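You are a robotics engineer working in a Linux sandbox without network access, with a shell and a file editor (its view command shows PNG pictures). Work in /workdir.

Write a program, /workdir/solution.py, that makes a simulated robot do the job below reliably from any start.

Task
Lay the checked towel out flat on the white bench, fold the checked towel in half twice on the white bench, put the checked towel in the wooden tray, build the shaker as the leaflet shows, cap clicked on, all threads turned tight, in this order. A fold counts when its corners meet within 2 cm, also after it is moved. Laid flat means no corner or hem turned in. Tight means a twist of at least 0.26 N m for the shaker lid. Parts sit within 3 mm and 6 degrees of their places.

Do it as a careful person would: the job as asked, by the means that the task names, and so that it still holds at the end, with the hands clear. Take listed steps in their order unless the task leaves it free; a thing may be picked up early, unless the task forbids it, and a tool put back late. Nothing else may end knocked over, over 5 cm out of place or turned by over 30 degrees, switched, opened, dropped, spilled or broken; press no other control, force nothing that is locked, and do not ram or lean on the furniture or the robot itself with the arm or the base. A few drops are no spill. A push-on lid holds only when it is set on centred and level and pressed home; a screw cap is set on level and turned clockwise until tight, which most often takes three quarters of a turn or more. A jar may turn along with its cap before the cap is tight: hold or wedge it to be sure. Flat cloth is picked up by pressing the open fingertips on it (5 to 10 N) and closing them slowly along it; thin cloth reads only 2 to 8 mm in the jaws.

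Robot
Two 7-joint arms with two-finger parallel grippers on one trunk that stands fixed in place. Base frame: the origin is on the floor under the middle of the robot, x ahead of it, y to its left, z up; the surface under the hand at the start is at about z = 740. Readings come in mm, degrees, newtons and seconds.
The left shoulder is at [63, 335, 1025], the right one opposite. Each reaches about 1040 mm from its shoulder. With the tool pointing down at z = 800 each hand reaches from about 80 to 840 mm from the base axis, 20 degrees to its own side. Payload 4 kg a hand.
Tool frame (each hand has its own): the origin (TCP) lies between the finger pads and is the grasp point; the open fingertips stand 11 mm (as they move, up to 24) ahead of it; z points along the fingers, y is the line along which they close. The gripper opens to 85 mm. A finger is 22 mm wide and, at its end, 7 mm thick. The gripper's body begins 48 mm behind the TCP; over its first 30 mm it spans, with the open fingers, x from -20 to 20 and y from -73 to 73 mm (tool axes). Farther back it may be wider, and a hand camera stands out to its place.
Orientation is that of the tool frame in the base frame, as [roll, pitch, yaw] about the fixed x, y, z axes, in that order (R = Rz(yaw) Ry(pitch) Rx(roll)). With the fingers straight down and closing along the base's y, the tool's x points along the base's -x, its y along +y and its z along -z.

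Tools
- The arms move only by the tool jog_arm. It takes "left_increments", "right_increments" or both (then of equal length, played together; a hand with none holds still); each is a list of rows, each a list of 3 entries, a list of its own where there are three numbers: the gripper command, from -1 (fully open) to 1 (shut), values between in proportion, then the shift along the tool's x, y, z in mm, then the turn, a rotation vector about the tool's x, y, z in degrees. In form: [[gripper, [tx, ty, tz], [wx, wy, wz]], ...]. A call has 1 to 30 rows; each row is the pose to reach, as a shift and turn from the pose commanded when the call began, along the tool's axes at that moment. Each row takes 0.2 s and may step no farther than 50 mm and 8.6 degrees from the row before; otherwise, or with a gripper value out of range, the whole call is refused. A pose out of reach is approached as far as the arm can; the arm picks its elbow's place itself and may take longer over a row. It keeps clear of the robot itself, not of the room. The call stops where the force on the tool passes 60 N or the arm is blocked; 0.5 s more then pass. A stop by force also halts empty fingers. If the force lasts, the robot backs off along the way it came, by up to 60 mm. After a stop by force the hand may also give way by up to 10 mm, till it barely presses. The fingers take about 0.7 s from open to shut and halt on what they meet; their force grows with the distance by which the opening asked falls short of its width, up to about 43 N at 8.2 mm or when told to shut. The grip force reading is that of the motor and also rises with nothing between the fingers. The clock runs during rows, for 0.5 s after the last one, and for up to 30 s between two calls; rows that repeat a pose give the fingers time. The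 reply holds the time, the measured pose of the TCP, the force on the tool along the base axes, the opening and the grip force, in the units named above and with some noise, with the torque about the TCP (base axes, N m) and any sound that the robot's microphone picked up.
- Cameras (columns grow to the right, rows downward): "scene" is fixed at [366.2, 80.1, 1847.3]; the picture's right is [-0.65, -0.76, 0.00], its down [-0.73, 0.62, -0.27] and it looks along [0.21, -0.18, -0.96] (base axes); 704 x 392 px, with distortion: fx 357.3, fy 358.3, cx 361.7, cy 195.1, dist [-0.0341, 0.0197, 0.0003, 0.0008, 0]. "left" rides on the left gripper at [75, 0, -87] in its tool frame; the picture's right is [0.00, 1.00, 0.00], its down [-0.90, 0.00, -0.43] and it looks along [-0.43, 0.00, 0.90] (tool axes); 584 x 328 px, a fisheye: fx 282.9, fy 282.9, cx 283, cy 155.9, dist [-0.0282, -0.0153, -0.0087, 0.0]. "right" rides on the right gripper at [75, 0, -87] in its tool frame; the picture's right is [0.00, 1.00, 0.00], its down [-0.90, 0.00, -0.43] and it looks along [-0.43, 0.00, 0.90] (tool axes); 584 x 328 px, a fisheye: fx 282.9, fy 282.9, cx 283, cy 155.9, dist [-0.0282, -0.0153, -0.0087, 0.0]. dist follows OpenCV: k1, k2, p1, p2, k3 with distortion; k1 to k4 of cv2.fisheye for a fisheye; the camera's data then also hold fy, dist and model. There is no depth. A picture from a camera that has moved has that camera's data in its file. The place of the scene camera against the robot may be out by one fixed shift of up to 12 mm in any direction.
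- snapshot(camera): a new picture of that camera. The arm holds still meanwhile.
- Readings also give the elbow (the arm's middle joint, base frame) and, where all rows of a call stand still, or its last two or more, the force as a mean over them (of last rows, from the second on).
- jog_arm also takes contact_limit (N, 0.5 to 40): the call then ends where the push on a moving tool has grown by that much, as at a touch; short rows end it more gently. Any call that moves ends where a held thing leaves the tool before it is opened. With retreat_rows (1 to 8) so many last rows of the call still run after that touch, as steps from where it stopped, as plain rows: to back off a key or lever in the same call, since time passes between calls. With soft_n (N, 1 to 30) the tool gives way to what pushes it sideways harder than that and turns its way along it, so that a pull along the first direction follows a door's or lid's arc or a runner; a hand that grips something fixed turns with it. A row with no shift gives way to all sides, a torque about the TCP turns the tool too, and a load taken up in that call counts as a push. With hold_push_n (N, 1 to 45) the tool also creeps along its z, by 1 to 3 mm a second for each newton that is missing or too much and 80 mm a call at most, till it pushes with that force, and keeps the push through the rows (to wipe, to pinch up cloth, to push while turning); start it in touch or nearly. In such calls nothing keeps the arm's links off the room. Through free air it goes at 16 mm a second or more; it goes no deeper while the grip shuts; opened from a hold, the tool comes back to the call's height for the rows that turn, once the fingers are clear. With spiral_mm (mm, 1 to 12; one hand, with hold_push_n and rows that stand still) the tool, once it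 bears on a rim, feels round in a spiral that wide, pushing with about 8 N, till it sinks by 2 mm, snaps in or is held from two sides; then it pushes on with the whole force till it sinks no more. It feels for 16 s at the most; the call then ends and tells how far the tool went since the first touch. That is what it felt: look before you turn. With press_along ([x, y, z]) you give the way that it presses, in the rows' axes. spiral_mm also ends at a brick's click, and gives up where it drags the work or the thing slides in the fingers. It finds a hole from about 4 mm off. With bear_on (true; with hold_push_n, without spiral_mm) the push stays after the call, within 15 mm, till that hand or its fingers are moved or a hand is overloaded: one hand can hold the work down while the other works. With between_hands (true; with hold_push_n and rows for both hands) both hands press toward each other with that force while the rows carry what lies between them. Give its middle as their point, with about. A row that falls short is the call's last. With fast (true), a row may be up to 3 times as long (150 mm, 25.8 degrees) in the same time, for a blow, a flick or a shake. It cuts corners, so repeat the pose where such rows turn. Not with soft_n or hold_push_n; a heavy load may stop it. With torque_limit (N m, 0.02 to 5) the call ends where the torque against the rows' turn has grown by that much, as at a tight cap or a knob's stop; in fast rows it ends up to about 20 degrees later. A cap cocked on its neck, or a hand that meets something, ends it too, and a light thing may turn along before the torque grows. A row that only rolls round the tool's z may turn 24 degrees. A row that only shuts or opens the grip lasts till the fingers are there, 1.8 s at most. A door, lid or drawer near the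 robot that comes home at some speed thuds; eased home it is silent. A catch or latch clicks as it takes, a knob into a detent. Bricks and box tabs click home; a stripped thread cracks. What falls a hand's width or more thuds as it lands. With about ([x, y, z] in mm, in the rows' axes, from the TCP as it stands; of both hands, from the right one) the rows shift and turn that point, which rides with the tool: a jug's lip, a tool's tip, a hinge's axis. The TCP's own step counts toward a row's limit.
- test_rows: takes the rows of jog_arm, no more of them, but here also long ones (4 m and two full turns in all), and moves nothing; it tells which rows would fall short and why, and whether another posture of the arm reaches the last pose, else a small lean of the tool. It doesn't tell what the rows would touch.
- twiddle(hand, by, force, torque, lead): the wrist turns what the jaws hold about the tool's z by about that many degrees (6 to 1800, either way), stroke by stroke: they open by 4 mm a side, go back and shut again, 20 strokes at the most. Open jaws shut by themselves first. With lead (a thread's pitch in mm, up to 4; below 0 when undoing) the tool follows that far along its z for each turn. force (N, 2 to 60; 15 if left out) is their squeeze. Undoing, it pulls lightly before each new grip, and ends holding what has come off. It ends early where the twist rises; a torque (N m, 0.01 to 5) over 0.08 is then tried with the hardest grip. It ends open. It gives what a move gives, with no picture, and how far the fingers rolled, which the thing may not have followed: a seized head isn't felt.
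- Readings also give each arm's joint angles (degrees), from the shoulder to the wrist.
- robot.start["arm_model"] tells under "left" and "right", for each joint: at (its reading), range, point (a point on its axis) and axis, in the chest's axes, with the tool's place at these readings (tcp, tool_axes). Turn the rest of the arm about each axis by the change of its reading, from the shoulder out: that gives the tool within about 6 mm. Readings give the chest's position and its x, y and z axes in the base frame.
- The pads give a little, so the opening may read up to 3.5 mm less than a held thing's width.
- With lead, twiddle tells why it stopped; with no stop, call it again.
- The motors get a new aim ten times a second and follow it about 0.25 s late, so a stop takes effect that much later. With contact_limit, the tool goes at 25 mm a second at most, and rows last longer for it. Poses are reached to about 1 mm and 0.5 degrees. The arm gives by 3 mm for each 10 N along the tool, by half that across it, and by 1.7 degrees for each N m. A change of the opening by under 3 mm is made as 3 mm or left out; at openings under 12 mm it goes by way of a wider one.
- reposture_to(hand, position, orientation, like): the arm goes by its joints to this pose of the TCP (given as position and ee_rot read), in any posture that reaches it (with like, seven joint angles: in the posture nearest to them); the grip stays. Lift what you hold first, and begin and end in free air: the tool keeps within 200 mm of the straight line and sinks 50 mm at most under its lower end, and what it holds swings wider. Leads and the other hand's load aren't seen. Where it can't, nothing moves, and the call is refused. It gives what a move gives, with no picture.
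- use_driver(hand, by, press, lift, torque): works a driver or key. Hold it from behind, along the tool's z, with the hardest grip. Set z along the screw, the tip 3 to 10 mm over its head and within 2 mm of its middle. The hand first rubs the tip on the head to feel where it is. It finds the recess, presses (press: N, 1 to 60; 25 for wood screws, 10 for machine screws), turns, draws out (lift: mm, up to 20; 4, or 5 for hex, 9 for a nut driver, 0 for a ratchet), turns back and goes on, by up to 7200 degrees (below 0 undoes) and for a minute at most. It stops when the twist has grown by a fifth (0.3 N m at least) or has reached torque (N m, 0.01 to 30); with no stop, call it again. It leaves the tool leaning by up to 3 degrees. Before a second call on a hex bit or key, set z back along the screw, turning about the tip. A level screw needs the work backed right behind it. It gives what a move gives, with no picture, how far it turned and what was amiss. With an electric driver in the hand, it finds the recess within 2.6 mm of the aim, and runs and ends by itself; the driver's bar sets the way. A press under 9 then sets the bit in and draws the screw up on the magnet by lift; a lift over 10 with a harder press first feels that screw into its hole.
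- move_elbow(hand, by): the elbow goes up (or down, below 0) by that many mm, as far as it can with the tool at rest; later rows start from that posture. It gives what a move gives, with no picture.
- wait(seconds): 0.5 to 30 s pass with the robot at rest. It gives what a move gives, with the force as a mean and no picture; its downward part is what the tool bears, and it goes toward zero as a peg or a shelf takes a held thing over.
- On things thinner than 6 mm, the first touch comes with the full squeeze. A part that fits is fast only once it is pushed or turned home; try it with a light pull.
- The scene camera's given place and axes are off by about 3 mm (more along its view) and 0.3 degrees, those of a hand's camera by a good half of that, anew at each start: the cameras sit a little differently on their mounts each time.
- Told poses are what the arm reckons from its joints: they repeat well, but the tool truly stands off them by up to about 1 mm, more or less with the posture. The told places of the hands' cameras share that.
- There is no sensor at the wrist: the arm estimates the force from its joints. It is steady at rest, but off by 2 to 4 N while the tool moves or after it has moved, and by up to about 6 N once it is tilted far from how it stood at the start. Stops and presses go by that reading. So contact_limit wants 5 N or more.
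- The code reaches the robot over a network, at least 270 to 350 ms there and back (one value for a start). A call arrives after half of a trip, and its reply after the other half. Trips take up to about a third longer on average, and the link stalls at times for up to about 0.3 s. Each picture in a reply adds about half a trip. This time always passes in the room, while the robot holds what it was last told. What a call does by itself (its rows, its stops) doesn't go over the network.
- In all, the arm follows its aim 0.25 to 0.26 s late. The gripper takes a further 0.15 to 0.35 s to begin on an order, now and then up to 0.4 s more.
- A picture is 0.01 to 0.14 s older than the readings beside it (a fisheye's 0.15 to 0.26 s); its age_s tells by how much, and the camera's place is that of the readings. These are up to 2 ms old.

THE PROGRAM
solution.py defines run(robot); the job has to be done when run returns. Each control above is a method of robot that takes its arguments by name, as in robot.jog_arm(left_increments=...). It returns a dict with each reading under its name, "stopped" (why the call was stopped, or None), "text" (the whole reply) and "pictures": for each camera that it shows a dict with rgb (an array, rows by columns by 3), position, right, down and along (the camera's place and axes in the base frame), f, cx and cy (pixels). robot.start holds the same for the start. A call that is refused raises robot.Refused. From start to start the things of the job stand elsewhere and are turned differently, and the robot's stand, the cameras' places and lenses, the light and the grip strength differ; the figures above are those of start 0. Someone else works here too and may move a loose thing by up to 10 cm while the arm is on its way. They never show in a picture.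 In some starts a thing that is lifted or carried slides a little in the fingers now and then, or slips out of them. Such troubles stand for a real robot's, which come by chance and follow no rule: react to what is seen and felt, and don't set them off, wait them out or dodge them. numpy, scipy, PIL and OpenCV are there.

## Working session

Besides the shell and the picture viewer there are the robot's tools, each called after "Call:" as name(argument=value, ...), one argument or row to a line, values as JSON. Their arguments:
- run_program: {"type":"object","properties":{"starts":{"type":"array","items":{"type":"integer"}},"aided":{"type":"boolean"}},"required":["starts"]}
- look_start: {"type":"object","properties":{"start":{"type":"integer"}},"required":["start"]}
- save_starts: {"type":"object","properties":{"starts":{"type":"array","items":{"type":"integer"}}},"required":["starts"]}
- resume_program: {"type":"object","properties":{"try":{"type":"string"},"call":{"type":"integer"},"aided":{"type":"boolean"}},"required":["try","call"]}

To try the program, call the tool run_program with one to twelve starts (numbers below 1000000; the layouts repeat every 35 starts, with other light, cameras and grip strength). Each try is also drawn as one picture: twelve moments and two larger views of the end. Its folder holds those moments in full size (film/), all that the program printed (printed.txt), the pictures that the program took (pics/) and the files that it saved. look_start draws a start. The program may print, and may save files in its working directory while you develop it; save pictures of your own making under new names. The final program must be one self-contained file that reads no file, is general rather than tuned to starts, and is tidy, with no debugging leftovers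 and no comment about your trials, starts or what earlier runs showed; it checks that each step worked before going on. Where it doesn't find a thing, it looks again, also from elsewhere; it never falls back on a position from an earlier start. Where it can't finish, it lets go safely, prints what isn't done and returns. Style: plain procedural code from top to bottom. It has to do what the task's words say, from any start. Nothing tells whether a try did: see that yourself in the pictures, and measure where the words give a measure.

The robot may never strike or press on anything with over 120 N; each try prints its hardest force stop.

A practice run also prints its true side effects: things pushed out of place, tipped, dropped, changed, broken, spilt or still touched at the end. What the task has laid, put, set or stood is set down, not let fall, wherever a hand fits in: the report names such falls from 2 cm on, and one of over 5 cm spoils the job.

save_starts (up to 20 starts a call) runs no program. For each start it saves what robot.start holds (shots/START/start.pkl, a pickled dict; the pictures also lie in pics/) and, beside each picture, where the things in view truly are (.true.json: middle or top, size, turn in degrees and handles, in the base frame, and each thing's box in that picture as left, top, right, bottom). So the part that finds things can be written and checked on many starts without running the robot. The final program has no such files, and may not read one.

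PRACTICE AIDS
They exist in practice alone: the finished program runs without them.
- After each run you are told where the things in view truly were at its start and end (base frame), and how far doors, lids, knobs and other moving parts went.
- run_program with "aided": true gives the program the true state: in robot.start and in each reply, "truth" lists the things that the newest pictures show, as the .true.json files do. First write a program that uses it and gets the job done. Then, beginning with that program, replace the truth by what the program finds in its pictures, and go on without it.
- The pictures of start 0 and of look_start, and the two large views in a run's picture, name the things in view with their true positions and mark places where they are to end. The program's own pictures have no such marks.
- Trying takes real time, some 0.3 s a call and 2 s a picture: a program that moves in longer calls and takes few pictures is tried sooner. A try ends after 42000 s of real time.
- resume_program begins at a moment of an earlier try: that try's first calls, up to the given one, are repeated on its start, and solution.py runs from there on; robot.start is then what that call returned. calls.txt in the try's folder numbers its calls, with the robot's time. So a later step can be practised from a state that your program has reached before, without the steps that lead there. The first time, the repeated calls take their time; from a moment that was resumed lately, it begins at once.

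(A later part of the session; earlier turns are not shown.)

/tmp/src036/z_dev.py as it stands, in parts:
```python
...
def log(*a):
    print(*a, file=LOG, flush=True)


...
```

```bash
cd /workdir; grep -v "TW \|TR \|LF " runs/037_start1046/log.txt | awk '/close bottle/{p=1} p' | grep -v "AT [srlc]\|AT ball" | head -24 | cut -c1-200; echo; grep -v "TW \|TR \|LF \|AT [bsrl]" runs/037_start1034/log.txt | awk '/seat cap/{p=1} p' | head -48 | cut -c1-110,150-200
```

```text
36 snap right 85.1 close bottle
   AT bottle [639.0, -455.0, 823.0] 0 165.0 [748.0, 898.0]
    >> close bottle (array([ 635.76225184, -454.84849737,  817.        ]), 0, 0)
37 t 82.3 r [635.2, -454.9, 925.1] [180, 0, 0] F [0.8, -1.3, -0.4] gap 85.1 0.2 q [-12, 44, 1, 64, -1, 73, 12] el [343, -393, 1330] stand_bottle/shift_bottle 
38 t 85.8 r [635.0, -454.4, 857.2] [180, 0, 0] F [1.2, -2.6, -1.3] gap 85.1 0.1 q [-12, 47, 1, 70, -1, 63, 12] el [362, -397, 1310] stand_bottle/shift_bottle 
39 t 88.1 r [635.8, -454.9, 859.5] [180, 0, 0] F [0.5, -2.5, 0.7] gap 61.6 18.1 q [-12, 47, 1, 70, -1, 63, 12] el [361, -398, 1310] shift_bottle/jaws 
40 t 91.9 r [578.3, -150.0, 875.9] [180, 0, 0] F [0.9, -1.4, -1.0] gap 57.8 19.1 q [20, 41, 1, 78, -1, 61, -18] el [324, -242, 1341] shift_bottle/bring 
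41 t 94.1 r [578.7, -150.1, 867.7] [180, 0, 0] F [-1.1, -1.6, -1.9] gap 57.4 18.6 q [20, 42, 1, 79, -1, 60, -18] el [327, -241, 1338] shift_bottle/sink stopped in row 7 (right hand): the force on the 
42 t 95.6 r [578.8, -150.2, 867.9] [180, 0, 0] F [-1.1, -1.6, -1.9] gap 85.1 0.1 q [20, 42, 1, 79, -1, 60, -18] el [327, -241, 1338] shift_bottle/jaws 
43 t 97.4 r [577.9, -150.5, 990.3] [180, 0, 0] F [0.4, 0.1, -0.9] gap 85.1 0.0 q [20, 35, 1, 68, -1, 78, -19] el [291, -254, 1369] shift_bottle/rise 
44 t 98.4 r [579.0, -149.5, 990.3] [180, 0, 0] F [-0.2, 0.2, -0.3] gap 85.1 0.1 q [20, 35, 1, 67, -1, 78, -19] el [292, -253, 1368] locate_bottle/fly 
45 snap right 85.1 close bottle
   AT bottle [582.0, -159.0, 815.0] 0 165.0 [740.0, 890.0]
    >> close bottle (array([ 582.54820855, -159.63604722,  817.        ]), 0, 0)
46 t 106.2 l [580.2, 39.7, 929.7] [-180, 60, 95] F [-0.3, 0.0, 2.0] gap 85.1 0.0 q [3, 44, 0, 96, -75, 63, -46] el [355, 321, 1325] hold_bottle/swing 
47 t 107.8 l [573.7, -75.2, 842.9] [-180, 60, 95] F [0.0, 0.2, 1.6] gap 85.1 0.0 q [12, 55, -5, 93, -87, 51, -37] el [399, 262, 1264] stand_bottle/hold_bottle 
48 t 109.8 l [578.9, -144.5, 803.2] [-180, 60, 95] F [-0.2, -0.7, 1.2] gap 85.1 0.1 q [18, 62, -8, 86, -92, 45, -37] el [415, 219, 1222] stand_bottle/hold_bottle 
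49 t 112.3 l [578.9, -144.3, 803.7] [-180, 60, 95] F [-0.7, -1.0, 0.3] gap 56.6 19.7 q [18, 62, -8, 86, -92, 45, -37] el [414, 219, 1223] hold_bottle/jaws 
50 t 115.1 r [417.2, -367.2, 970.0] [-180, 0, 0] F [0.5, -1.6, -1.6] gap 85.1 0.3 q [-5, 12, 2, 108, 0, 60, 6] el [146, -343, 1437] fly/swing 
51 t 116.1 r [417.6, -366.5, 929.7] [-180, 0, 0] F [0.6, -2.6, 2.0] gap 85.1 0.0 q [-5, 15, 1, 112, 0, 53, 6] el [170, -345, 1431] locate/fly 
52 snap right 85.1 close ball
   AT bottle [580.0, -160.0, 815.0] 0 166.0 [740.0, 891.0]
    >> close ball [ 417.8 -368.4] 2.8
53 t 118.0 r [418.1, -368.0, 816.7] [180, 0, 0] F [0.8, -3.2, -0.6] gap 60.4 0.0 q [-5, 28, 1, 121, -1, 31, 7] el [257, -354, 1396] fit/grasp 

    >> seat cap 898.0 [ 0.1 -0.4]
148 snap right 27.0 seat cap
   AT cap [583.0, -149.0, 908.0] 0 -90.0 [898.0, 918.0]
149 t 400.5 r [582.0, -148.4, 920.2] [180, -1, 0] F [-9.3, -3.9, 44.5] gap 27.0 37.6 q [20, 38, 2, 75, -1, 66,r 
150 snap right 27.0 pressed
   AT cap [583.0, -149.0, 907.0] 0 -90.0 [897.0, 917.0]
151 t 403.3 r [581.7, -148.9, 920.4] [180, -1, 0] F [-0.7, 0.2, 0.9] gap 39.9 0.1 q [20, 38, 2, 75, -1, 66, -1
152 t 404.8 r [580.6, -148.9, 926.1] [180, 0, 0] F [0.6, 0.6, 1.3] gap 39.9 0.0 q [20, 38, 2, 74, -1, 67, -18]p 
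153 t 406.4 r [580.3, -148.9, 926.3] [180, 0, 0] F [0.7, 0.8, 1.7] gap 27.0 37.5 q [20, 38, 2, 74, -1, 67, -18
154 t 408.1 r [580.6, -149.3, 932.3] [180, 0, 0] F [0.5, 1.4, 0.8] gap 27.0 37.4 q [20, 38, 2, 74, -1, 68, -18
155 t 410.0 r [580.4, -149.1, 926.3] [180, 0, 0] F [0.2, 1.7, 3.0] gap 27.0 38.3 q [20, 38, 2, 74, -1, 67, -18ap 
156 t 411.9 r [580.9, -148.6, 926.2] [-180, 0, 0] F [-3.9, 0.3, 17.8] gap 27.0 37.8 q [20, 38, 2, 75, -1, 67, s_cap 
157 t 413.7 r [581.2, -148.3, 924.1] [-180, -1, 0] F [-4.7, -1.4, 25.2] gap 27.0 37.8 q [20, 38, 2, 75, -1, 66ess_cap 
158 t 415.6 r [580.8, -148.8, 920.4] [-180, -1, 0] F [-4.0, -1.0, 27.7] gap 27.0 37.5 q [20, 38, 2, 76, -1, 65ess_cap 
159 t 417.5 r [580.9, -148.8, 920.3] [-180, -1, 0] F [-6.1, -1.6, 36.1] gap 27.0 37.7 q [20, 38, 2, 76, -1, 65ess_cap 
160 t 419.3 r [580.5, -148.7, 920.2] [-180, -1, 0] F [-4.4, -1.2, 40.6] gap 27.0 38.1 q [20, 38, 2, 76, -1, 65ess_cap 
161 snap right 27.0 pressed again
   AT cap [582.0, -149.0, 907.0] 0 -89.0 [897.0, 917.0]
162 t 421.7 r [578.7, -150.0, 920.3] [-180, -1, 0] F [1.5, 0.9, 3.6] gap 27.0 38.0 q [20, 38, 2, 76, -1, 66, -_cap 
163 t 423.2 r [577.5, -149.6, 954.0] [180, 0, 0] F [1.3, 1.3, -0.7] gap 27.0 38.4 q [20, 36, 2, 72, -1, 71, -1cap 
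164 t 424.3 r [577.5, -149.7, 953.6] [180, 0, 0] F [1.2, 1.2, -0.5] gap 27.0 38.0 q [20, 36, 2, 72, -1, 71, -1
165 t 427.0 r [578.1, -149.3, 935.6] [180, 0, 0] F [0.0, -0.1, 2.6] gap 27.0 37.8 q [20, 37, 2, 74, -1, 68, -1stopped in row 9 (right hand): the force on the too
166 t 428.9 r [578.4, -149.0, 935.5] [-180, -1, 0] F [-1.0, -1.0, 10.8] gap 27.0 37.5 q [20, 37, 2, 75, -1, 68ess_cap 
167 t 430.8 r [579.0, -149.4, 925.1] [-180, 0, 0] F [3.0, 0.1, 8.7] gap 27.0 37.9 q [20, 38, 2, 75, -1, 66, -1cap 
168 t 432.7 r [579.5, -149.3, 920.5] [-180, -1, 0] F [-0.1, -1.0, 15.1] gap 27.0 37.5 q [20, 38, 2, 76, -1, 66ess_cap 
169 t 434.6 r [580.5, -148.8, 920.1] [-180, -1, 0] F [-0.2, -1.2, 25.9] gap 27.0 37.9 q [20, 38, 2, 76, -1, 65ess_cap 
170 t 436.4 r [580.7, -148.6, 920.0] [-180, -1, 0] F [-2.3, -2.0, 34.4] gap 27.0 38.4 q [20, 38, 2, 76, -1, 65ess_cap 
171 t 438.3 r [580.8, -148.5, 920.0] [-180, -1, 0] F [-3.0, -1.5, 39.6] gap 27.0 37.7 q [20, 38, 2, 76, -1, 65ess_cap 
172 snap right 27.0 pressed again
   AT cap [581.0, -148.0, 909.0] 6 -87.0 [898.0, 921.0]
173 t 440.7 r [578.8, -150.5, 919.9] [-180, 0, 0] F [2.2, -1.2, 3.2] gap 27.0 37.9 q [20, 38, 2, 76, -1, 66, -_cap 
174 t 442.2 r [577.5, -151.0, 955.2] [-180, 0, 0] F [1.1, -1.0, 0.5] gap 27.0 37.9 q [20, 36, 2, 72, -1, 71, -_cap 
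175 t 443.3 r [577.6, -150.9, 954.7] [-180, 0, 0] F [1.0, -0.9, 0.6] gap 27.0 37.6 q [20, 36, 2, 72, -1, 71, - 
176 t 446.2 r [578.0, -150.6, 932.0] [-180, 0, 0] F [1.0, -1.4, 1.3] gap 27.0 37.8 q [20, 37, 2, 75, -1, 68, - 
177 t 448.1 r [578.7, -150.7, 926.5] [-180, 0, 0] F [2.8, -1.1, 1.8] gap 27.0 38.0 q [20, 38, 2, 75, -1, 67, -_cap 
178 t 449.9 r [579.6, -150.2, 920.3] [-180, 0, 0] F [1.5, 0.0, 8.2] gap 27.0 37.3 q [20, 38, 2, 76, -1, 66, -1cap 
179 t 451.8 r [579.9, -150.1, 920.2] [-180, 0, 0] F [-3.0, -1.8, 22.3] gap 27.0 37.8 q [20, 38, 2, 76, -1, 66,ss_cap 
180 t 453.6 r [580.1, -149.9, 920.2] [-180, -1, 0] F [-2.4, -1.8, 30.2] gap 27.0 37.6 q [20, 38, 2, 76, -1, 66ess_cap 
181 t 455.5 r [580.6, -149.6, 919.9] [-180, -1, 0] F [-3.3, -1.4, 38.0] gap 27.0 37.8 q [20, 38, 2, 76, -1, 66ess_cap 
182 t 457.4 r [580.9, -149.3, 919.9] [-180, -1, 0] F [-3.4, -0.8, 42.7] gap 27.0 37.4 q [20, 38, 2, 76, -1, 66ess_cap 
183 snap right 27.0 pressed again
   AT cap [581.0, -149.0, 909.0] 5 -87.0 [898.0, 921.0]
184 t 459.7 r [578.4, -151.4, 920.1] [-180, 0, 0] F [3.5, -0.2, 6.3] gap 27.0 37.5 q [20, 38, 2, 76, -1, 66, -_cap 
    !! EXC Traceback (most recent call last):
  File "solution.py", line 1802, in dev_run
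    trial_run(v) if v.get("ring") or v.get("lid") else build_shaker()
                                                       ~~~~~~~~~~~~^^
  File "solution.py", line 1616, in build_shaker
```

```bash
cd /workdir; grep -A12 "^147 t" runs/037_start1034/log.txt | grep -v "AT [bsr]\|TW\|TR\|LF" | cut -c1-330; grep -A6 "^151 t" runs/037_start1034/log.txt | cut -c1-330; for s in 1048 20; do grep -v "TW \|TR \|LF \|AT [bsrl]" runs/037_start$s/log.txt | awk '/seat cap/{p=1} p' | head -9 | cut -c1-130; done; grep -h -A3 "click_on/bear" runs/0{27,28,29,30,31,32,33,34}_*/log.txt | grep "click_on/bear\|heard" | cut -c1-100 | head -40
```

```text
147 t 397.0 r [580.4, -149.0, 927.6] [180, 0, 0] F [1.3, 0.2, 1.6] gap 27.0 38.5 q [20, 38, 2, 74, -1, 68, -18] el [306, -246, 1356] seat/sink stopped in row 14 (right hand): the force on the tool changed by as much as was asked; the commanded pose now lies on the row's line, as far along as the tool got
    >> seat cap 898.0 [ 0.1 -0.4]
148 snap right 27.0 seat cap
   AT lid [582.0, -149.0, 893.0] 0 -92.0 [874.0, 912.0]
   AT cap [583.0, -149.0, 908.0] 0 -90.0 [898.0, 918.0]
149 t 400.5 r [582.0, -148.4, 920.2] [180, -1, 0] F [-9.3, -3.9, 44.5] gap 27.0 37.6 q [20, 38, 2, 75, -1, 66, -18] el [307, -245, 1355] click_on/bear 
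151 t 403.3 r [581.7, -148.9, 920.4] [180, -1, 0] F [-0.7, 0.2, 0.9] gap 39.9 0.1 q [20, 38, 2, 75, -1, 66, -18] el [306, -245, 1356] click_on/jaws 
152 t 404.8 r [580.6, -148.9, 926.1] [180, 0, 0] F [0.6, 0.6, 1.3] gap 39.9 0.0 q [20, 38, 2, 74, -1, 67, -18] el [306, -246, 1356] click_on/press_cap 
153 t 406.4 r [580.3, -148.9, 926.3] [180, 0, 0] F [0.7, 0.8, 1.7] gap 27.0 37.5 q [20, 38, 2, 74, -1, 67, -18] el [306, -247, 1356] press_cap/jaws 
154 t 408.1 r [580.6, -149.3, 932.3] [180, 0, 0] F [0.5, 1.4, 0.8] gap 27.0 37.4 q [20, 38, 2, 74, -1, 68, -18] el [304, -247, 1358] press_cap/sink 
155 t 410.0 r [580.4, -149.1, 926.3] [180, 0, 0] F [0.2, 1.7, 3.0] gap 27.0 38.3 q [20, 38, 2, 74, -1, 67, -18] el [306, -246, 1356] click_on/press_cap 
156 t 411.9 r [580.9, -148.6, 926.2] [-180, 0, 0] F [-3.9, 0.3, 17.8] gap 27.0 37.8 q [20, 38, 2, 75, -1, 67, -18] el [305, -246, 1356] click_on/press_cap 
157 t 413.7 r [581.2, -148.3, 924.1] [-180, -1, 0] F [-4.7, -1.4, 25.2] gap 27.0 37.8 q [20, 38, 2, 75, -1, 66, -18] el [304, -246, 1357] click_on/press_cap 
    >> seat cap 897.8 [-0.7  0.9]
199 snap right 26.7 seat cap
   AT cap [507.0, -196.0, 907.0] 0 -32.0 [897.0, 917.0]
200 t 520.0 r [507.9, -195.2, 920.1] [-180, -1, 0] F [-7.9, -1.9, 44.0] gap 26.4 31.9 q [16, 28, -1, 94, 1, 57, -17] el [252, -281
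    !! heard: snap
201 snap right 26.4 pressed
   AT cap [508.0, -195.0, 906.0] 0 -34.0 [896.0, 916.0]
202 t 523.1 r [508.2, -195.1, 920.3] [-180, 0, 0] F [0.8, 0.2, -0.6] gap 40.3 0.0 q [16, 28, -1, 94, 1, 58, -17] el [253, -281, 13
203 t 524.4 r [506.0, -197.2, 944.3] [180, 0, 0] F [0.3, -0.8, -0.4] gap 40.3 0.0 q [16, 27, -1, 91, 1, 62, -17] el [243, -285, 14
    >> seat cap 898.2 [ 0.1 -1.2]
129 snap right 26.7 seat cap
   AT cap [480.0, -155.0, 907.0] 0 13.0 [897.0, 917.0]
130 t 356.6 r [482.0, -154.4, 920.3] [-180, 0, 0] F [-5.4, -6.0, 46.0] gap 26.7 31.9 q [22, 27, 0, 96, 0, 57, -23] el [239, -262, 
    !! heard: snap
131 snap right 26.7 pressed
   AT cap [481.0, -155.0, 906.0] 0 11.0 [896.0, 916.0]
132 t 359.6 r [481.8, -154.5, 920.3] [180, 0, 0] F [0.9, 0.8, 0.7] gap 39.6 0.2 q [22, 27, 0, 96, 0, 57, -23] el [239, -262, 1400]
133 t 360.8 r [478.9, -154.4, 946.1] [180, 0, 0] F [1.0, 1.1, -0.2] gap 39.6 0.0 q [22, 25, 0, 94, 0, 61, -23] el [225, -267, 1407
204 t 549.5 r [581.2, -98.8, 920.1] [-180, -1, 0] F [-10.8, -5.5, 44.2] gap 26.5 42.9 q [24, 41, 1, 
    !! heard: snap
168 t 453.7 r [581.5, -99.3, 920.8] [-180, -1, 0] F [-9.0, -2.8, 43.7] gap 26.9 39.8 q [25, 40, 2, 7
    !! heard: snap
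254 t 661.2 r [533.7, -224.5, 920.0] [-180, -1, 0] F [-11.5, -4.0, 44.4] gap 26.5 39.7 q [13, 30, 1,
    !! heard: snap
188 t 489.1 r [582.3, -164.6, 920.5] [-180, -1, 0] F [-8.9, -5.5, 44.4] gap 26.9 38.8 q [18, 38, 1, 
    !! heard: snap
243 t 635.7 r [480.4, -197.3, 920.1] [-180, -1, 0] F [-7.8, -1.7, 44.1] gap 26.4 40.9 q [17, 25, -1,
    !! heard: snap
247 t 627.6 r [534.0, -199.4, 920.1] [180, -1, 0] F [-11.5, -3.6, 45.4] gap 26.9 41.6 q [16, 31, 1, 
    !! heard: snap
170 t 456.9 r [533.9, -101.5, 919.5] [-180, -1, 0] F [-8.4, -5.9, 45.3] gap 26.4 41.8 q [31, 35, 8, 
    !! heard: snap
135 t 369.8 r [582.3, -163.6, 920.6] [-180, -1, 0] F [-9.5, -1.4, 46.4] gap 26.9 39.0 q [18, 38, 2, 
    !! heard: snap
172 t 430.9 r [581.2, -69.8, 919.5] [-180, -1, 0] F [-7.4, -4.1, 46.1] gap 26.5 42.0 q [28, 42, 2, 6
    !! heard: snap
146 t 383.8 r [580.4, -117.9, 920.3] [-180, -1, 0] F [-10.2, -1.2, 45.7] gap 26.9 40.2 q [23, 40, 1,
    !! heard: snap
```

```bash
cd /workdir; python3 - <<'E'
import glob,re
for f in sorted(glob.glob('runs/03[0-7]_*/log.txt')):
    L=open(f).read().split('\n'); w=None;at=None
    for i,l in enumerate(L):
        if 'shift_bottle/sink' in l: w=[float(v) for v in re.search(r'r \[(.*?)\]',l)[1].split(',')]
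        if l.startswith('   AT bottle'): at=l
        if w and '>> close bottle' in l and 'array' in l:
            c=[float(v) for v in re.search(r'array\(\[(.*?)\]',l)[1].split(',')]
            t=[float(v) for v in re.search(r'\[(.*?)\]',at)[1].split(',')]
            print(f[5:-8],'seen-hand',round(c[0]-w[0],1),round(c[1]-w[1],1),'true-hand',round(t[0]-w[0],1),round(t[1]-w[1],1),'z',w[2]);w=None
E
grep -h "leaflet\|>> foot" runs/037_*/log.txt | grep ">>\|nudge_leaflet" | cut -c1-150; for s in 1023 1035 1045 10 12; do grep "LF" runs/037_start$s/log.txt | uniq | head -4; grep "TW flat" runs/037_start$s/log.txt | tail -1; done
```

```text
030_start0 seen-hand 3.2 0.0 true-hand 0.3 0.2 z 852.2
030_start1 seen-hand 3.0 0.5 true-hand -1.1 -1.0 z 853.9
030_start11 seen-hand 3.5 1.1 true-hand 1.6 0.3 z 851.9
030_start12 seen-hand 0.4 -0.4 true-hand -3.0 0.0 z 858.7
030_start16 seen-hand 4.3 2.8 true-hand 1.1 0.5 z 852.3
030_start17 seen-hand 3.6 1.8 true-hand -1.1 -0.6 z 852.1
030_start22 seen-hand 3.9 0.5 true-hand 1.4 0.9 z 851.3
030_start29 seen-hand -0.3 0.6 true-hand -2.2 0.7 z 866.0
030_start29 seen-hand 0.3 0.4 true-hand -1.6 -0.1 z 868.7
030_start29 seen-hand -0.7 1.0 true-hand -2.3 0.2 z 874.0
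030_start29 seen-hand -0.2 0.8 true-hand -2.4 0.4 z 876.9
030_start29 seen-hand -0.2 0.4 true-hand -2.1 0.3 z 877.0
030_start3 seen-hand 3.7 -0.4 true-hand 2.7 0.7 z 851.6
030_start30 seen-hand 2.6 0.0 true-hand 0.1 0.4 z 851.1
030_start9 seen-hand 3.4 -0.0 true-hand 4.1 1.5 z 851.5
031_start24 seen-hand 2.1 1.0 true-hand -0.1 0.6 z 852.3
031_start3 seen-hand 3.1 -1.0 true-hand 2.4 0.3 z 851.9
031_start8 seen-hand 0.6 0.9 true-hand -2.3 -0.2 z 858.6
033_start13 seen-hand 0.8 -0.1 true-hand 0.2 -0.1 z 858.5
033_start16 seen-hand 4.4 1.3 true-hand 1.2 -0.8 z 851.9
033_start29 seen-hand 0.4 0.4 true-hand -1.7 0.3 z 858.1
033_start3 seen-hand 3.6 -0.8 true-hand 2.5 0.3 z 851.9
037_start1034 seen-hand 4.4 2.8 true-hand 2.5 0.1 z 851.0
037_start1046 seen-hand 3.8 -9.5 true-hand 3.3 -8.9 z 867.7
037_start1048 seen-hand 0.2 -0.8 true-hand -0.7 0.4 z 858.1
037_start20 seen-hand -0.1 1.2 true-hand -4.5 -1.7 z 858.4
    >> leaflet {'left': np.float64(36.0), 'right': np.float64(1.3525035746208687)}
26 t 68.9 l [657.6, 41.0, 772.3] [180, 0, -90] F [-1.3, 0.0, 0.6] gap 0.0 24.1 q [26, 64, 1, 50, -1, 66, 65] el [402, 169, 1209] spread_towel/nudge_le
26 t 68.9 r [704.0, -238.0, 774.1] [180, 0, 90] F [0.3, -1.7, -0.9] gap 0.0 26.4 q [11, 61, 8, 56, -8, 63, 86] el [424, -264, 1225] spread_towel/nudge
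28 t 72.3 l [708.8, 44.5, 772.8] [180, 0, -90] F [0.3, -0.4, -0.3] gap 0.0 24.5 q [24, 73, 1, 29, -1, 78, 67] el [430, 172, 1149] spread_towel/nudge_l
28 t 72.3 r [718.9, -236.7, 772.4] [180, 0, 90] F [-1.1, 0.0, 0.0] gap 0.0 26.6 q [11, 64, 8, 50, -8, 66, 86] el [432, -264, 1210] spread_towel/nudge_
30 t 75.0 l [658.8, 44.2, 861.0] [180, 0, -90] F [-0.1, -1.0, 0.6] gap 0.0 23.9 q [26, 58, 0, 45, 0, 76, 65] el [386, 180, 1245] spread_towel/nudge_le
30 t 75.0 r [668.7, -236.2, 861.5] [180, 0, 90] F [0.6, -0.8, -0.8] gap 0.0 26.8 q [13, 51, 9, 62, -7, 68, 86] el [379, -264, 1291] spread_towel/nudge
    >> foot [727, 677]
    >> leaflet {'left': np.float64(22.863629031305322), 'right': np.float64(0.827151120412168)}
20 t 42.7 l [780.0, 46.2, 772.0] [-169, -5, -91] F [-1.6, -0.8, 0.5] gap 0.0 28.8 q [23, 74, 10, 29, -10, 66, 72] el [433, 175, 1142] spread_towel/nud
20 t 42.7 r [805.3, -235.4, 773.6] [173, -1, 90] F [1.0, 0.0, -0.2] gap 0.0 26.6 q [8, 75, 5, 25, -5, 73, 84] el [463, -278, 1136] spread_towel/nudge_
22 t 46.2 l [815.0, 48.2, 772.0] [-163, -6, -91] F [-0.3, 0.3, 0.7] gap 0.0 29.1 q [22, 74, 10, 28, -10, 60, 72] el [437, 180, 1136] spread_towel/nudg
22 t 46.2 r [818.3, -235.8, 772.1] [171, -1, 90] F [1.1, -0.5, -0.2] gap 0.0 26.4 q [8, 75, 5, 26, -5, 70, 85] el [463, -280, 1136] spread_towel/nudge
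24 t 49.0 l [764.8, 47.6, 861.3] [-163, -6, -91] F [0.9, -0.5, 1.0] gap 0.0 28.7 q [26, 59, 11, 46, -11, 57, 73] el [389, 177, 1239] spread_towel/nudg
24 t 49.0 r [768.3, -235.9, 862.0] [171, -1, 90] F [1.6, -0.9, 0.9] gap 0.0 26.2 q [9, 59, 4, 45, -4, 67, 84] el [417, -281, 1243] spread_towel/nudge_
    >> foot [829, 805]
    >> leaflet {'left': np.float64(31.654374074996667), 'right': np.float64(24.322316035624226)}
11 t 29.0 l [624.8, -6.4, 771.3] [180, 0, -90] F [-1.0, -1.2, 0.1] gap 0.0 33.2 q [34, 63, 8, 53, -8, 65, 64] el [375, 126, 1216] spread_towel/nudge_l
11 t 29.0 r [634.1, -286.4, 772.8] [-180, 0, 90] F [-1.7, 0.0, -0.7] gap 0.0 33.4 q [7, 52, 5, 77, -6, 51, 90] el [391, -295, 1282] spread_towel/nudge
13 t 32.2 l [671.6, -5.3, 773.3] [-180, 0, -90] F [-1.4, 0.8, -1.5] gap 0.0 32.7 q [31, 70, 9, 36, -8, 74, 64] el [402, 131, 1168] spread_towel/nudge_
13 t 32.2 r [671.3, -285.4, 773.3] [179, 0, 90] F [-2.7, 1.3, 0.4] gap 0.0 32.7 q [7, 56, 6, 68, -5, 56, 89] el [408, -294, 1259] spread_towel/nudge_l
15 t 34.8 l [622.4, -5.3, 862.7] [-180, 0, -90] F [-0.8, -0.6, 0.5] gap 0.0 32.5 q [34, 57, 8, 49, -7, 75, 63] el [355, 138, 1255] spread_towel/nudge_
15 t 34.8 r [622.9, -286.0, 862.7] [180, 0, 90] F [-1.0, 1.7, 0.9] gap 0.0 33.4 q [8, 44, 7, 76, -5, 60, 90] el [349, -294, 1328] spread_towel/nudge_l
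    >> foot [664, 673]
    >> leaflet {'left': np.float64(26.0), 'right': np.float64(26.0)}
31 t 77.6 l [629.3, 46.2, 772.4] [180, 0, -90] F [-0.6, -0.5, 1.6] gap 0.0 28.9 q [30, 60, 7, 60, -8, 60, 68] el [379, 156, 1238] spread_towel/nudge_l
31 t 77.6 r [629.6, -232.8, 771.6] [180, 0, 90] F [-2.0, 0.3, 0.4] gap 0.0 29.5 q [13, 52, 6, 77, -7, 51, 86] el [387, -261, 1280] spread_towel/nudge_
33 t 81.1 l [668.9, 45.7, 772.9] [180, 0, -90] F [0.1, 0.5, -0.5] gap 0.0 29.0 q [27, 65, 7, 48, -7, 68, 69] el [401, 159, 1203] spread_towel/nudge_le
33 t 81.1 r [668.9, -233.8, 773.9] [179, 0, 90] F [-2.4, -0.6, 4.6] gap 0.0 29.5 q [12, 56, 6, 67, -6, 56, 86] el [405, -264, 1256] spread_towel/nudge
35 t 83.9 l [619.1, 44.8, 863.3] [-180, 0, -90] F [-0.2, 0.2, 0.2] gap 0.0 29.0 q [30, 52, 7, 58, -6, 70, 66] el [351, 168, 1282] spread_towel/nudge_l
35 t 83.9 r [619.8, -233.4, 863.5] [-180, 0, 90] F [-1.0, -1.2, 1.0] gap 0.0 29.0 q [14, 44, 8, 75, -6, 61, 85] el [347, -265, 1325] spread_towel/nudg
    >> foot [666, 666]
    >> leaflet {'left': np.float64(6.0), 'right': np.float64(6.0)}
    >> foot [827, 819]
    >> leaflet {'left': np.float64(36.0), 'right': np.float64(5.240749835718702)}
14 t 28.4 l [713.0, 44.5, 771.2] [180, 0, -90] F [-0.8, 0.6, 0.7] gap 0.0 31.6 q [23, 74, 1, 27, -1, 79, 67] el [434, 174, 1139] spread_towel/nudge_le
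14 t 28.4 r [750.3, -236.3, 772.8] [180, 0, 90] F [-1.7, 0.8, 1.7] gap 0.0 31.6 q [10, 70, 8, 37, -8, 74, 85] el [450, -268, 1170] spread_towel/nudge_
16 t 31.7 l [760.5, 45.1, 772.9] [-173, -3, -90] F [-2.0, 1.0, 2.4] gap 0.0 30.8 q [22, 74, 1, 26, -1, 71, 68] el [437, 182, 1138] spread_towel/nudge_
16 t 31.7 r [769.5, -236.0, 772.1] [180, 0, 90] F [-1.6, 1.6, 2.8] gap 0.0 31.2 q [9, 75, 8, 25, -8, 80, 85] el [462, -272, 1136] spread_towel/nudge_l
18 t 34.2 l [710.2, 45.1, 861.6] [-173, -3, -90] F [-0.4, -0.5, 3.3] gap 0.0 31.4 q [24, 59, 0, 44, 0, 69, 66] el [393, 189, 1240] spread_towel/nudge_
18 t 34.2 r [719.6, -236.1, 860.6] [180, 0, 90] F [-0.3, 0.5, 1.2] gap 0.0 31.4 q [11, 59, 10, 45, -9, 77, 86] el [415, -264, 1241] spread_towel/nudge
    >> foot [774, 733]
    >> leaflet {'left': np.float64(-9.424919243492695), 'right': np.float64(5.249258955758933)}
    >> foot [670, 686]
    >> leaflet {'left': np.float64(-11.690024494046952), 'right': np.float64(-4.357966454674511)}
    >> foot [834, 842]
   LF [932.0, -222.0, 873.0] -85.0 0
   TW flat 50 [[809, 71, 743], [809, -240, 742], [360, -248, 728], [363, 67, 727]] 0.99 751.0
   LF [762.0, -171.0, 873.0] -93.0 0
   LF [779.0, -171.0, 873.0] -91.0 0
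   TW flat 41 [[675, 18, 743], [671, -290, 743], [218, -296, 741], [225, 17, 741]] 1.0 751.0
   LF [756.0, -185.0, 873.0] -90.0 0
   LF [773.0, -185.0, 873.0] -89.0 0
   TW flat 61 [[670, 62, 744], [672, -248, 743], [219, -260, 741], [218, 54, 736]] 1.0 751.0
   LF [829.0, -195.0, 873.0] -81.0 0
   TW flat 79 [[683, 63, 741], [689, -240, 741], [263, -240, 700], [280, 69, 704]] 0.93 759.0
   LF [870.0, -174.0, 873.0] -83.0 0
   TW flat 44 [[745, 68, 741], [757, -236, 741], [312, -272, 726], [330, 41, 704]] 0.97 750.0
```

```bash
cd /workdir; for s in 10 17 1035 1045; do echo == $s; awk '/STEP the first fold/{p=1} p' runs/037_start$s/log.txt | grep "TW\|>>\|!!" | grep -v "joints allow\|tilts" | cut -c1-150; done
```

```text
== 10
    >> STEP the first fold 209.2
   TW f1 90 [[261, 72, 728], [263, -242, 739], [264, -251, 740], [260, 61, 732]] 0.54 760.0
   TW f1 91 [[261, 72, 728], [263, -242, 739], [264, -251, 740], [260, 61, 732]] 0.54 760.0
    >> rows [8 8 8 8 8 8 0 0]
    >> STEP the second fold 241.1
   TW under 100 [[272, 56, 779], [265, -240, 741], [268, -248, 742], [272, 51, 773]] 0.52 779.0
    >> overhang 1.7
   TW missed 103 [[281, 56, 780], [262, -236, 741], [265, -244, 742], [279, 52, 775]] 0.51 780.0
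   TW under 109 [[274, 56, 774], [262, -236, 740], [265, -244, 742], [273, 53, 770]] 0.51 774.0
    >> overhang 1.7
   TW missed 111 [[285, 59, 775], [261, -235, 739], [264, -243, 741], [280, 56, 772]] 0.51 775.0
   TW under 117 [[278, 53, 783], [261, -235, 739], [264, -243, 741], [279, 50, 778]] 0.51 783.0
    >> overhang 1.7
   TW missed 119 [[278, 51, 781], [258, -229, 734], [260, -237, 738], [289, 47, 787]] 0.5 787.0
   TW under 125 [[280, 67, 771], [258, -229, 734], [260, -237, 738], [281, 64, 766]] 0.51 771.0
    >> overhang 1.7
   TW missed 127 [[288, 62, 774], [258, -229, 734], [260, -237, 738], [289, 61, 776]] 0.51 776.0
    !! TROUBLE the fingers did not catch the two corners ['dev_run', 'fold_along', 'take_left_side']
   TW trouble 129 [[262, 78, 741], [258, -229, 734], [260, -237, 738], [271, 73, 743]] 0.51 759.0
   TW  130 [[262, 78, 741], [258, -229, 734], [260, -237, 738], [271, 73, 743]] 0.51 759.0
    >> STEP end 343.5
== 17
    >> STEP the first fold 112.1
   TW f1 55 [[211, -30, 728], [217, -343, 741], [217, -352, 742], [211, -40, 732]] 0.53 760.0
   TW f1 56 [[211, -30, 728], [217, -343, 741], [217, -352, 742], [211, -40, 732]] 0.53 760.0
    >> rows [8 8 8 8 8 7 2 0]
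    >> STEP the second fold 148.5
   TW under 65 [[223, -49, 778], [217, -343, 741], [218, -352, 742], [218, -53, 776]] 0.53 778.0
    >> overhang 3.3
   TW c shut 67 [[225, -53, 779], [216, -340, 741], [215, -348, 742], [224, -54, 779]] 0.51 779.0
   TW rod 71 [[235, -72, 834], [210, -330, 737], [209, -338, 738], [234, -73, 833]] 0.47 834.0
    >> rod end moved [8. 7.]
   TW scoop 74 [[235, -72, 834], [210, -330, 737], [209, -338, 738], [234, -73, 833]] 0.47 834.0
    >> scoop 2.7
   TW scooped 78 [[235, -72, 834], [212, -326, 738], [212, -333, 740], [234, -73, 833]] 0.45 834.0
   TW f2 top 82 [[268, -55, 906], [234, -218, 741], [234, -226, 742], [267, -56, 904]] 0.33 906.0
   TW f2 top 83 [[268, -55, 906], [234, -218, 741], [234, -226, 742], [267, -56, 904]] 0.33 906.0
    >> base [ 258.30954369 -198.71662161] [ 458.72536482 -223.27113002]
    >> corners [ 230. -227.] [ 458. -255.]
   TW f2 pull 87 [[247, -156, 835], [233, -222, 741], [233, -230, 742], [246, -155, 832]] 0.26 859.0
   TW f2 pull 88 [[247, -156, 835], [233, -222, 741], [233, -230, 742], [245, -155, 832]] 0.26 860.0
    >> outer [array([-4., -3., -1.]), array([4., 2., 3.])]
    >> corners [ 230. -231.] [ 458. -252.]
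   TW f2 pull 90 [[245, -192, 808], [233, -222, 741], [233, -230, 742], [244, -191, 805]] 0.26 829.0
   TW f2 pull 91 [[245, -192, 808], [233, -222, 741], [233, -230, 742], [244, -191, 805]] 0.26 829.0
    >> outer [array([-1., -2.]), array([-1.,  1.])]
    >> corners [ 230. -233.] [ 458. -252.]
   TW f2 laid 94 [[244, -215, 783], [228, -210, 741], [228, -218, 742], [243, -215, 780]] 0.26 786.0
   TW f2 far off 96 [[244, -215, 783], [228, -210, 741], [228, -218, 742], [243, -215, 780]] 0.27 783.0
    !! left hand out of reach, approached as far as the arm can: row 15 (row 15: the arm would meet the other arm; short by 10.0 mm and 0.0 degrees)
   TW f2 open 98 [[236, -227, 756], [228, -210, 741], [228, -218, 743], [234, -233, 745]] 0.27 766.0
   TW packet 101 [[236, -227, 756], [228, -210, 741], [228, -218, 743], [234, -233, 745]] 0.27 766.0
    >> packet [4 4 4 4 4 0 0 0]
    >> STEP putting the towel in the tray 234.1
   TW tray 103 [[236, -227, 756], [228, -210, 741], [228, -218, 743], [234, -233, 745]] 0.27 766.0
    >> tray (array([467.36442207, 129.90901174]), np.float64(12.0))
   TW t pushed 107 [[220, -228, 756], [213, -212, 740], [212, -220, 742], [218, -235, 746]] 0.25 775.0
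    >> packet [1 3 3 4 4 4 0 0]
    >> short 11
   TW t pushed 109 [[207, -228, 747], [203, -212, 734], [203, -220, 735], [207, -235, 741]] 0.25 775.0
    >> packet [1 3 3 4 4 4 0 0]
    >> short -5
    !! left hand out of reach, approached as far as the arm can: row 6 (row 6: the arm would meet the robot's body; short by 7.0 mm and 0.0 degrees)
   TW under 114 [[218, -226, 777], [226, -201, 749], [212, -215, 771], [215, -233, 771]] 0.25 777.0
    >> overhang 3.9
   TW missed 116 [[215, -224, 779], [228, -199, 750], [214, -213, 775], [215, -232, 776]] 0.25 779.0
    !! left hand out of reach, approached as far as the arm can: row 19 (row 19: the arm would meet the robot's body; short by 20.0 mm and 0.0 degrees
   TW t pushed 120 [[198, -225, 725], [221, -205, 716], [202, -217, 720], [201, -235, 722]] 0.26 773.0
    >> packet [1 3 3 4 4 4 0 0]
    >> short -5
    !! left hand out of reach, approached as far as the arm can: row 2 (row 2: the arm would meet the robot's body; short by 5.0 mm and 0.0 degrees)
   TW under 125 [[213, -217, 729], [223, -206, 712], [207, -216, 714], [205, -235, 719]] 0.26 772.0
    >> overhang 2.4
   TW missed 127 [[214, -228, 726], [234, -212, 699], [216, -219, 694], [207, -236, 696]] 0.23 764.0
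    !! left hand out of reach, approached as far as the arm can: row 19 (row 19: the arm would meet the robot's body; short by 27.0 mm and 0.0 degrees
   TW t pushed 130 [[211, -215, 680], [235, -211, 694], [218, -222, 689], [212, -236, 690]] 0.23 764.0
    >> packet [3 4 4 4 1 0 0 0]
    >> short 6
   TW t pushed 132 [[211, -215, 680], [235, -211, 694], [218, -222, 689], [212, -236, 690]] 0.23 764.0
    >> packet [3 4 4 4 1 0 0 0]
    >> short 8
   TW t pushed 134 [[211, -215, 680], [235, -211, 694], [218, -222, 689], [212, -236, 690]] 0.23 764.0
    >> packet [3 4 4 4 1 0 0 0]
    >> short 8
    !! left hand out of reach, approached as far as the arm can: row 2 (row 2: the arm would meet the robot's body; short by 5.0 mm and 0.0 degrees)
   TW under 140 [[211, -215, 678], [236, -212, 691], [218, -223, 687], [211, -237, 688]] 0.22 765.0
    >> overhang 0.0
   TW missed 142 [[210, -216, 677], [235, -213, 691], [217, -224, 687], [210, -237, 688]] 0.23 765.0
    !! left hand out of reach, approached as far as the arm can: row 19 (row 19: the arm would meet the robot's body; short by 15.0 mm and 0.0 degrees
   TW t pushed 145 [[210, -216, 677], [235, -213, 691], [217, -224, 687], [210, -237, 688]] 0.23 765.0
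    >> packet [3 4 4 4 0 0 0 0]
    >> short 4
    !! left hand out of reach, approached as far as the arm can: row 2 (row 2: the arm would meet the robot's body; short by 5.0 mm and 0.0 degrees)
   TW under 150 [[210, -216, 677], [235, -213, 691], [217, -224, 687], [209, -237, 688]] 0.23 765.0
    >> overhang 0.0
   TW missed 152 [[210, -216, 677], [236, -213, 691], [217, -224, 687], [210, -237, 688]] 0.23 765.0
    !! left hand out of reach, approached as far as the arm can: row 19 (row 19: the arm would meet the robot's body; short by 11.0 mm and 0.0 degrees
    !! TROUBLE an arm met something on its way ['dev_run', 'put_in_tray', 'take_packet', 'grip_overhang', 'play', 'call']
   TW trouble 154 [[210, -215, 676], [236, -213, 691], [218, -224, 687], [210, -237, 688]] 0.22 765.0
   TW  155 [[209, -216, 677], [235, -213, 691], [216, -224, 688], [209, -237, 688]] 0.23 765.0
    >> STEP end 348.0
== 1035
    >> STEP the first fold 104.0
   TW f1 52 [[210, 18, 730], [218, -296, 741], [220, -306, 742], [211, 6, 734]] 0.53 759.0
   TW f1 53 [[210, 18, 730], [218, -296, 741], [220, -306, 742], [211, 6, 734]] 0.53 759.0
    >> rows [8 8 8 8 8 8 0 0]
    >> STEP the second fold 135.9
   TW under 62 [[234, -5, 783], [219, -295, 741], [221, -305, 741], [230, -11, 782]] 0.53 783.0
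    >> overhang 2.9
   TW c shut 64 [[243, -7, 786], [210, -283, 735], [211, -291, 737], [228, -8, 785]] 0.5 786.0
   TW rod 68 [[255, -26, 846], [204, -271, 734], [204, -279, 736], [239, -29, 843]] 0.47 847.0
    >> rod end moved [3. 6.]
   TW scoop 71 [[255, -26, 846], [204, -271, 734], [204, -279, 736], [239, -29, 843]] 0.47 846.0
    >> scoop 2.5
   TW scooped 74 [[255, -27, 846], [207, -267, 737], [209, -276, 738], [240, -29, 843]] 0.44 846.0
   TW f2 top 78 [[284, -3, 919], [214, -145, 741], [213, -154, 741], [271, -3, 914]] 0.32 919.0
   TW f2 top 79 [[284, -3, 919], [214, -145, 741], [213, -154, 741], [271, -3, 914]] 0.32 919.0
    >> base [ 242.79203099 -129.78298367] [ 436.19289032 -176.04298165]
    >> corners [ 211. -155.] [ 432. -208.]
   TW f2 pull 83 [[244, -92, 847], [209, -159, 739], [209, -168, 740], [232, -89, 842]] 0.26 864.0
   TW f2 pull 84 [[244, -91, 847], [209, -159, 739], [209, -168, 740], [232, -89, 842]] 0.26 864.0
    >> outer [array([-13., -13.,   1.]), array([4., 7.])]
    >> corners [ 211. -168.] [ 432. -202.]
   TW f2 pull 86 [[242, -137, 820], [209, -159, 739], [209, -168, 740], [230, -134, 815]] 0.25 832.0
   TW f2 pull 87 [[242, -137, 820], [209, -159, 739], [209, -168, 740], [230, -134, 815]] 0.25 832.0
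    >> outer [array([-13.]), array([4.])]
    >> corners [ 211. -180.] [ 432. -198.]
   TW f2 laid 90 [[240, -172, 793], [209, -160, 738], [210, -169, 738], [227, -170, 788]] 0.25 793.0
   TW f2 far off 92 [[240, -172, 794], [209, -160, 737], [210, -169, 738], [227, -170, 788]] 0.25 794.0
   TW f2 open 94 [[228, -192, 745], [208, -159, 740], [209, -168, 740], [217, -192, 741]] 0.26 781.0
   TW packet 97 [[228, -192, 745], [208, -159, 740], [209, -168, 740], [217, -192, 741]] 0.26 781.0
    >> packet [5 0 0 0 0 0 0 0]
   TW packet 99 [[228, -192, 745], [208, -159, 740], [209, -168, 740], [217, -192, 741]] 0.26 781.0
    >> packet [5 0 0 0 0 0 0 0]
   TW packet 101 [[228, -192, 745], [208, -159, 740], [209, -168, 740], [217, -192, 741]] 0.26 781.0
    >> packet [5 0 0 0 0 0 0 0]
    >> STEP putting the towel in the tray 217.4
   TW tray 103 [[228, -192, 745], [208, -159, 740], [209, -168, 740], [217, -192, 741]] 0.26 781.0
    >> tray (array([465.11736534, 149.98732259]), np.float64(-3.0))
   TW t pushed 107 [[228, -192, 745], [208, -159, 740], [209, -168, 740], [217, -192, 741]] 0.26 782.0
    >> packet [2 4 4 4 0 0 0 0]
    >> short 22
   TW t pushed 109 [[209, -192, 741], [205, -160, 712], [202, -169, 716], [203, -193, 730]] 0.26 782.0
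    >> packet [2 4 4 4 0 0 0 0]
    >> short 4
   TW under 114 [[224, -188, 784], [212, -161, 711], [229, -170, 737], [222, -194, 760]] 0.25 784.0
    >> overhang 4.8
   TW t pinched 116 [[216, -193, 785], [205, -162, 709], [221, -171, 744], [231, -194, 754]] 0.24 785.0
   TW t hang 120 [[626, 123, 1069], [593, 150, 815], [620, 145, 1007], [624, 122, 1036]] 0.12 1070.0
   TW t laid 123 [[359, 91, 795], [472, 141, 748], [390, 116, 746], [371, 91, 763]] 0.22 796.0
   TW end 126 [[330, 106, 755], [471, 141, 748], [391, 119, 747], [328, 106, 747]] 0.23 794.0
    >> in tray [2. 3.]
    >> STEP end 280.8
== 1045
    >> STEP the first fold 156.5
   TW f1 72 [[213, 69, 729], [215, -245, 741], [217, -256, 740], [210, 57, 732]] 0.53 760.0
   TW f1 73 [[213, 69, 729], [215, -245, 741], [217, -256, 740], [210, 57, 732]] 0.53 760.0
    >> rows [7 8 8 8 8 8 0 0]
    >> STEP the second fold 188.5
   TW under 82 [[241, 59, 772], [215, -244, 741], [217, -256, 740], [224, 49, 777]] 0.52 777.0
    >> overhang 2.4
   TW c shut 84 [[235, 44, 784], [207, -232, 731], [209, -244, 732], [220, 41, 779]] 0.51 784.0
   TW rod 88 [[248, 24, 845], [202, -219, 730], [203, -231, 731], [236, 21, 835]] 0.46 846.0
    >> rod end moved [ -6. -38.]
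   TW scoop 91 [[248, 24, 845], [202, -219, 730], [203, -231, 731], [236, 21, 835]] 0.47 845.0
    >> scoop 2.4
   TW scooped 94 [[248, 24, 845], [204, -216, 734], [206, -229, 735], [236, 21, 835]] 0.45 845.0
   TW f2 top 98 [[277, 48, 917], [205, -89, 738], [205, -103, 737], [264, 48, 906]] 0.33 920.0
   TW f2 top 99 [[277, 48, 918], [205, -89, 738], [205, -103, 737], [265, 48, 906]] 0.33 920.0
    >> base [233.75368678 -73.11523717] [ 424.64415166 -126.74890483]
    >> corners [201. -97.] [ 419. -158.]
   TW f2 pull 103 [[231, -34, 845], [203, -104, 726], [204, -118, 727], [219, -30, 834]] 0.27 857.0
   TW f2 pull 104 [[231, -34, 845], [203, -104, 726], [204, -118, 727], [219, -30, 834]] 0.27 857.0
    >> outer [array([4.]), array([2., 6.])]
    >> corners [201. -93.] [ 419. -154.]
   TW f2 pull 106 [[231, -63, 818], [203, -104, 727], [204, -118, 727], [219, -58, 807]] 0.26 828.0
   TW f2 pull 107 [[231, -64, 818], [203, -104, 726], [204, -118, 727], [219, -58, 807]] 0.26 828.0
    >> outer [array([ -9.,  -3., -14., -19.]), array([-2.,  2.])]
    >> corners [ 201. -105.] [ 419. -154.]
   TW f2 laid 110 [[229, -100, 795], [200, -108, 735], [203, -122, 734], [217, -93, 785]] 0.26 800.0
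   TW f2 far off 112 [[229, -100, 795], [200, -108, 735], [203, -122, 734], [217, -93, 785]] 0.26 796.0
   TW f2 open 114 [[206, -130, 743], [202, -107, 729], [203, -121, 731], [202, -125, 736]] 0.27 768.0
   TW packet 117 [[206, -130, 743], [202, -107, 729], [203, -121, 731], [202, -125, 736]] 0.27 768.0
    >> packet [4 4 4 4 4 0 0 0]
    >> STEP putting the towel in the tray 272.3
   TW tray 119 [[206, -130, 743], [202, -107, 729], [203, -121, 731], [202, -125, 736]] 0.27 768.0
    >> tray (array([421.27440706, 217.69179786]), np.float64(-12.0))
   TW t pushed 123 [[206, -130, 742], [202, -107, 729], [203, -121, 731], [202, -125, 736]] 0.27 768.0
    >> packet [2 4 4 4 4 0 0 0]
    >> short 7
   TW t pushed 125 [[206, -131, 742], [202, -107, 729], [203, -122, 731], [202, -125, 735]] 0.26 767.0
    >> packet [2 4 4 4 4 0 0 0]
    >> short 7
   TW t pushed 127 [[201, -130, 733], [204, -107, 715], [203, -121, 719], [200, -126, 724]] 0.25 767.0
    >> packet [2 4 4 4 4 0 0 0]
    >> short -1
   TW under 132 [[211, -129, 777], [215, -109, 717], [226, -121, 739], [225, -127, 749]] 0.25 777.0
    >> overhang 10.8
   TW missed 134 [[205, -128, 782], [216, -106, 703], [214, -123, 738], [224, -125, 750]] 0.25 782.0
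    !! left hand out of reach, approached as far as the arm can: row 19 (row 19: the arm would meet the robot's body; short by 14.0 mm and 0.0 degrees
   TW t pushed 138 [[196, -129, 717], [212, -106, 699], [210, -119, 706], [211, -127, 709]] 0.25 765.0
    >> packet [1 2 4 4 4 4 0 0]
    >> short -8
    !! left hand out of reach, approached as far as the arm can: row 3 (row 3: the arm would meet the robot's body; short by 6.0 mm and 0.0 degrees)
   TW under 143 [[203, -131, 727], [215, -106, 698], [214, -119, 705], [215, -128, 707]] 0.25 764.0
    >> overhang 0.0
   TW missed 145 [[197, -127, 715], [212, -106, 698], [210, -119, 705], [210, -129, 708]] 0.25 764.0
    !! left hand out of reach, approached as far as the arm can: row 19 (row 19: the arm would meet the robot's body; short by 14.0 mm and 0.0 degrees
   TW t pushed 148 [[199, -127, 708], [214, -105, 696], [212, -118, 702], [212, -128, 705]] 0.25 764.0
    >> packet [1 2 4 4 4 4 0 0]
    >> short -6
    !! left hand out of reach, approached as far as the arm can: row 2 (row 2: the arm would meet the robot's body; short by 6.0 mm and 0.0 degrees)
   TW under 153 [[200, -126, 708], [214, -105, 696], [213, -118, 702], [212, -128, 704]] 0.25 764.0
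    >> overhang 0.0
   TW missed 155 [[199, -127, 708], [214, -105, 696], [212, -118, 702], [212, -128, 705]] 0.25 764.0
    !! left hand out of reach, approached as far as the arm can: row 19 (row 19: the arm would meet the robot's body; short by 14.0 mm and 0.0 degrees
    !! TROUBLE an arm met something on its way ['dev_run', 'put_in_tray', 'take_packet', 'grip_overhang', 'play', 'call']
   TW trouble 157 [[203, -126, 706], [214, -105, 696], [213, -118, 702], [212, -129, 704]] 0.25 764.0
   TW  158 [[203, -127, 706], [214, -105, 696], [213, -118, 702], [213, -129, 704]] 0.25 764.0
    >> STEP end 366.0
```

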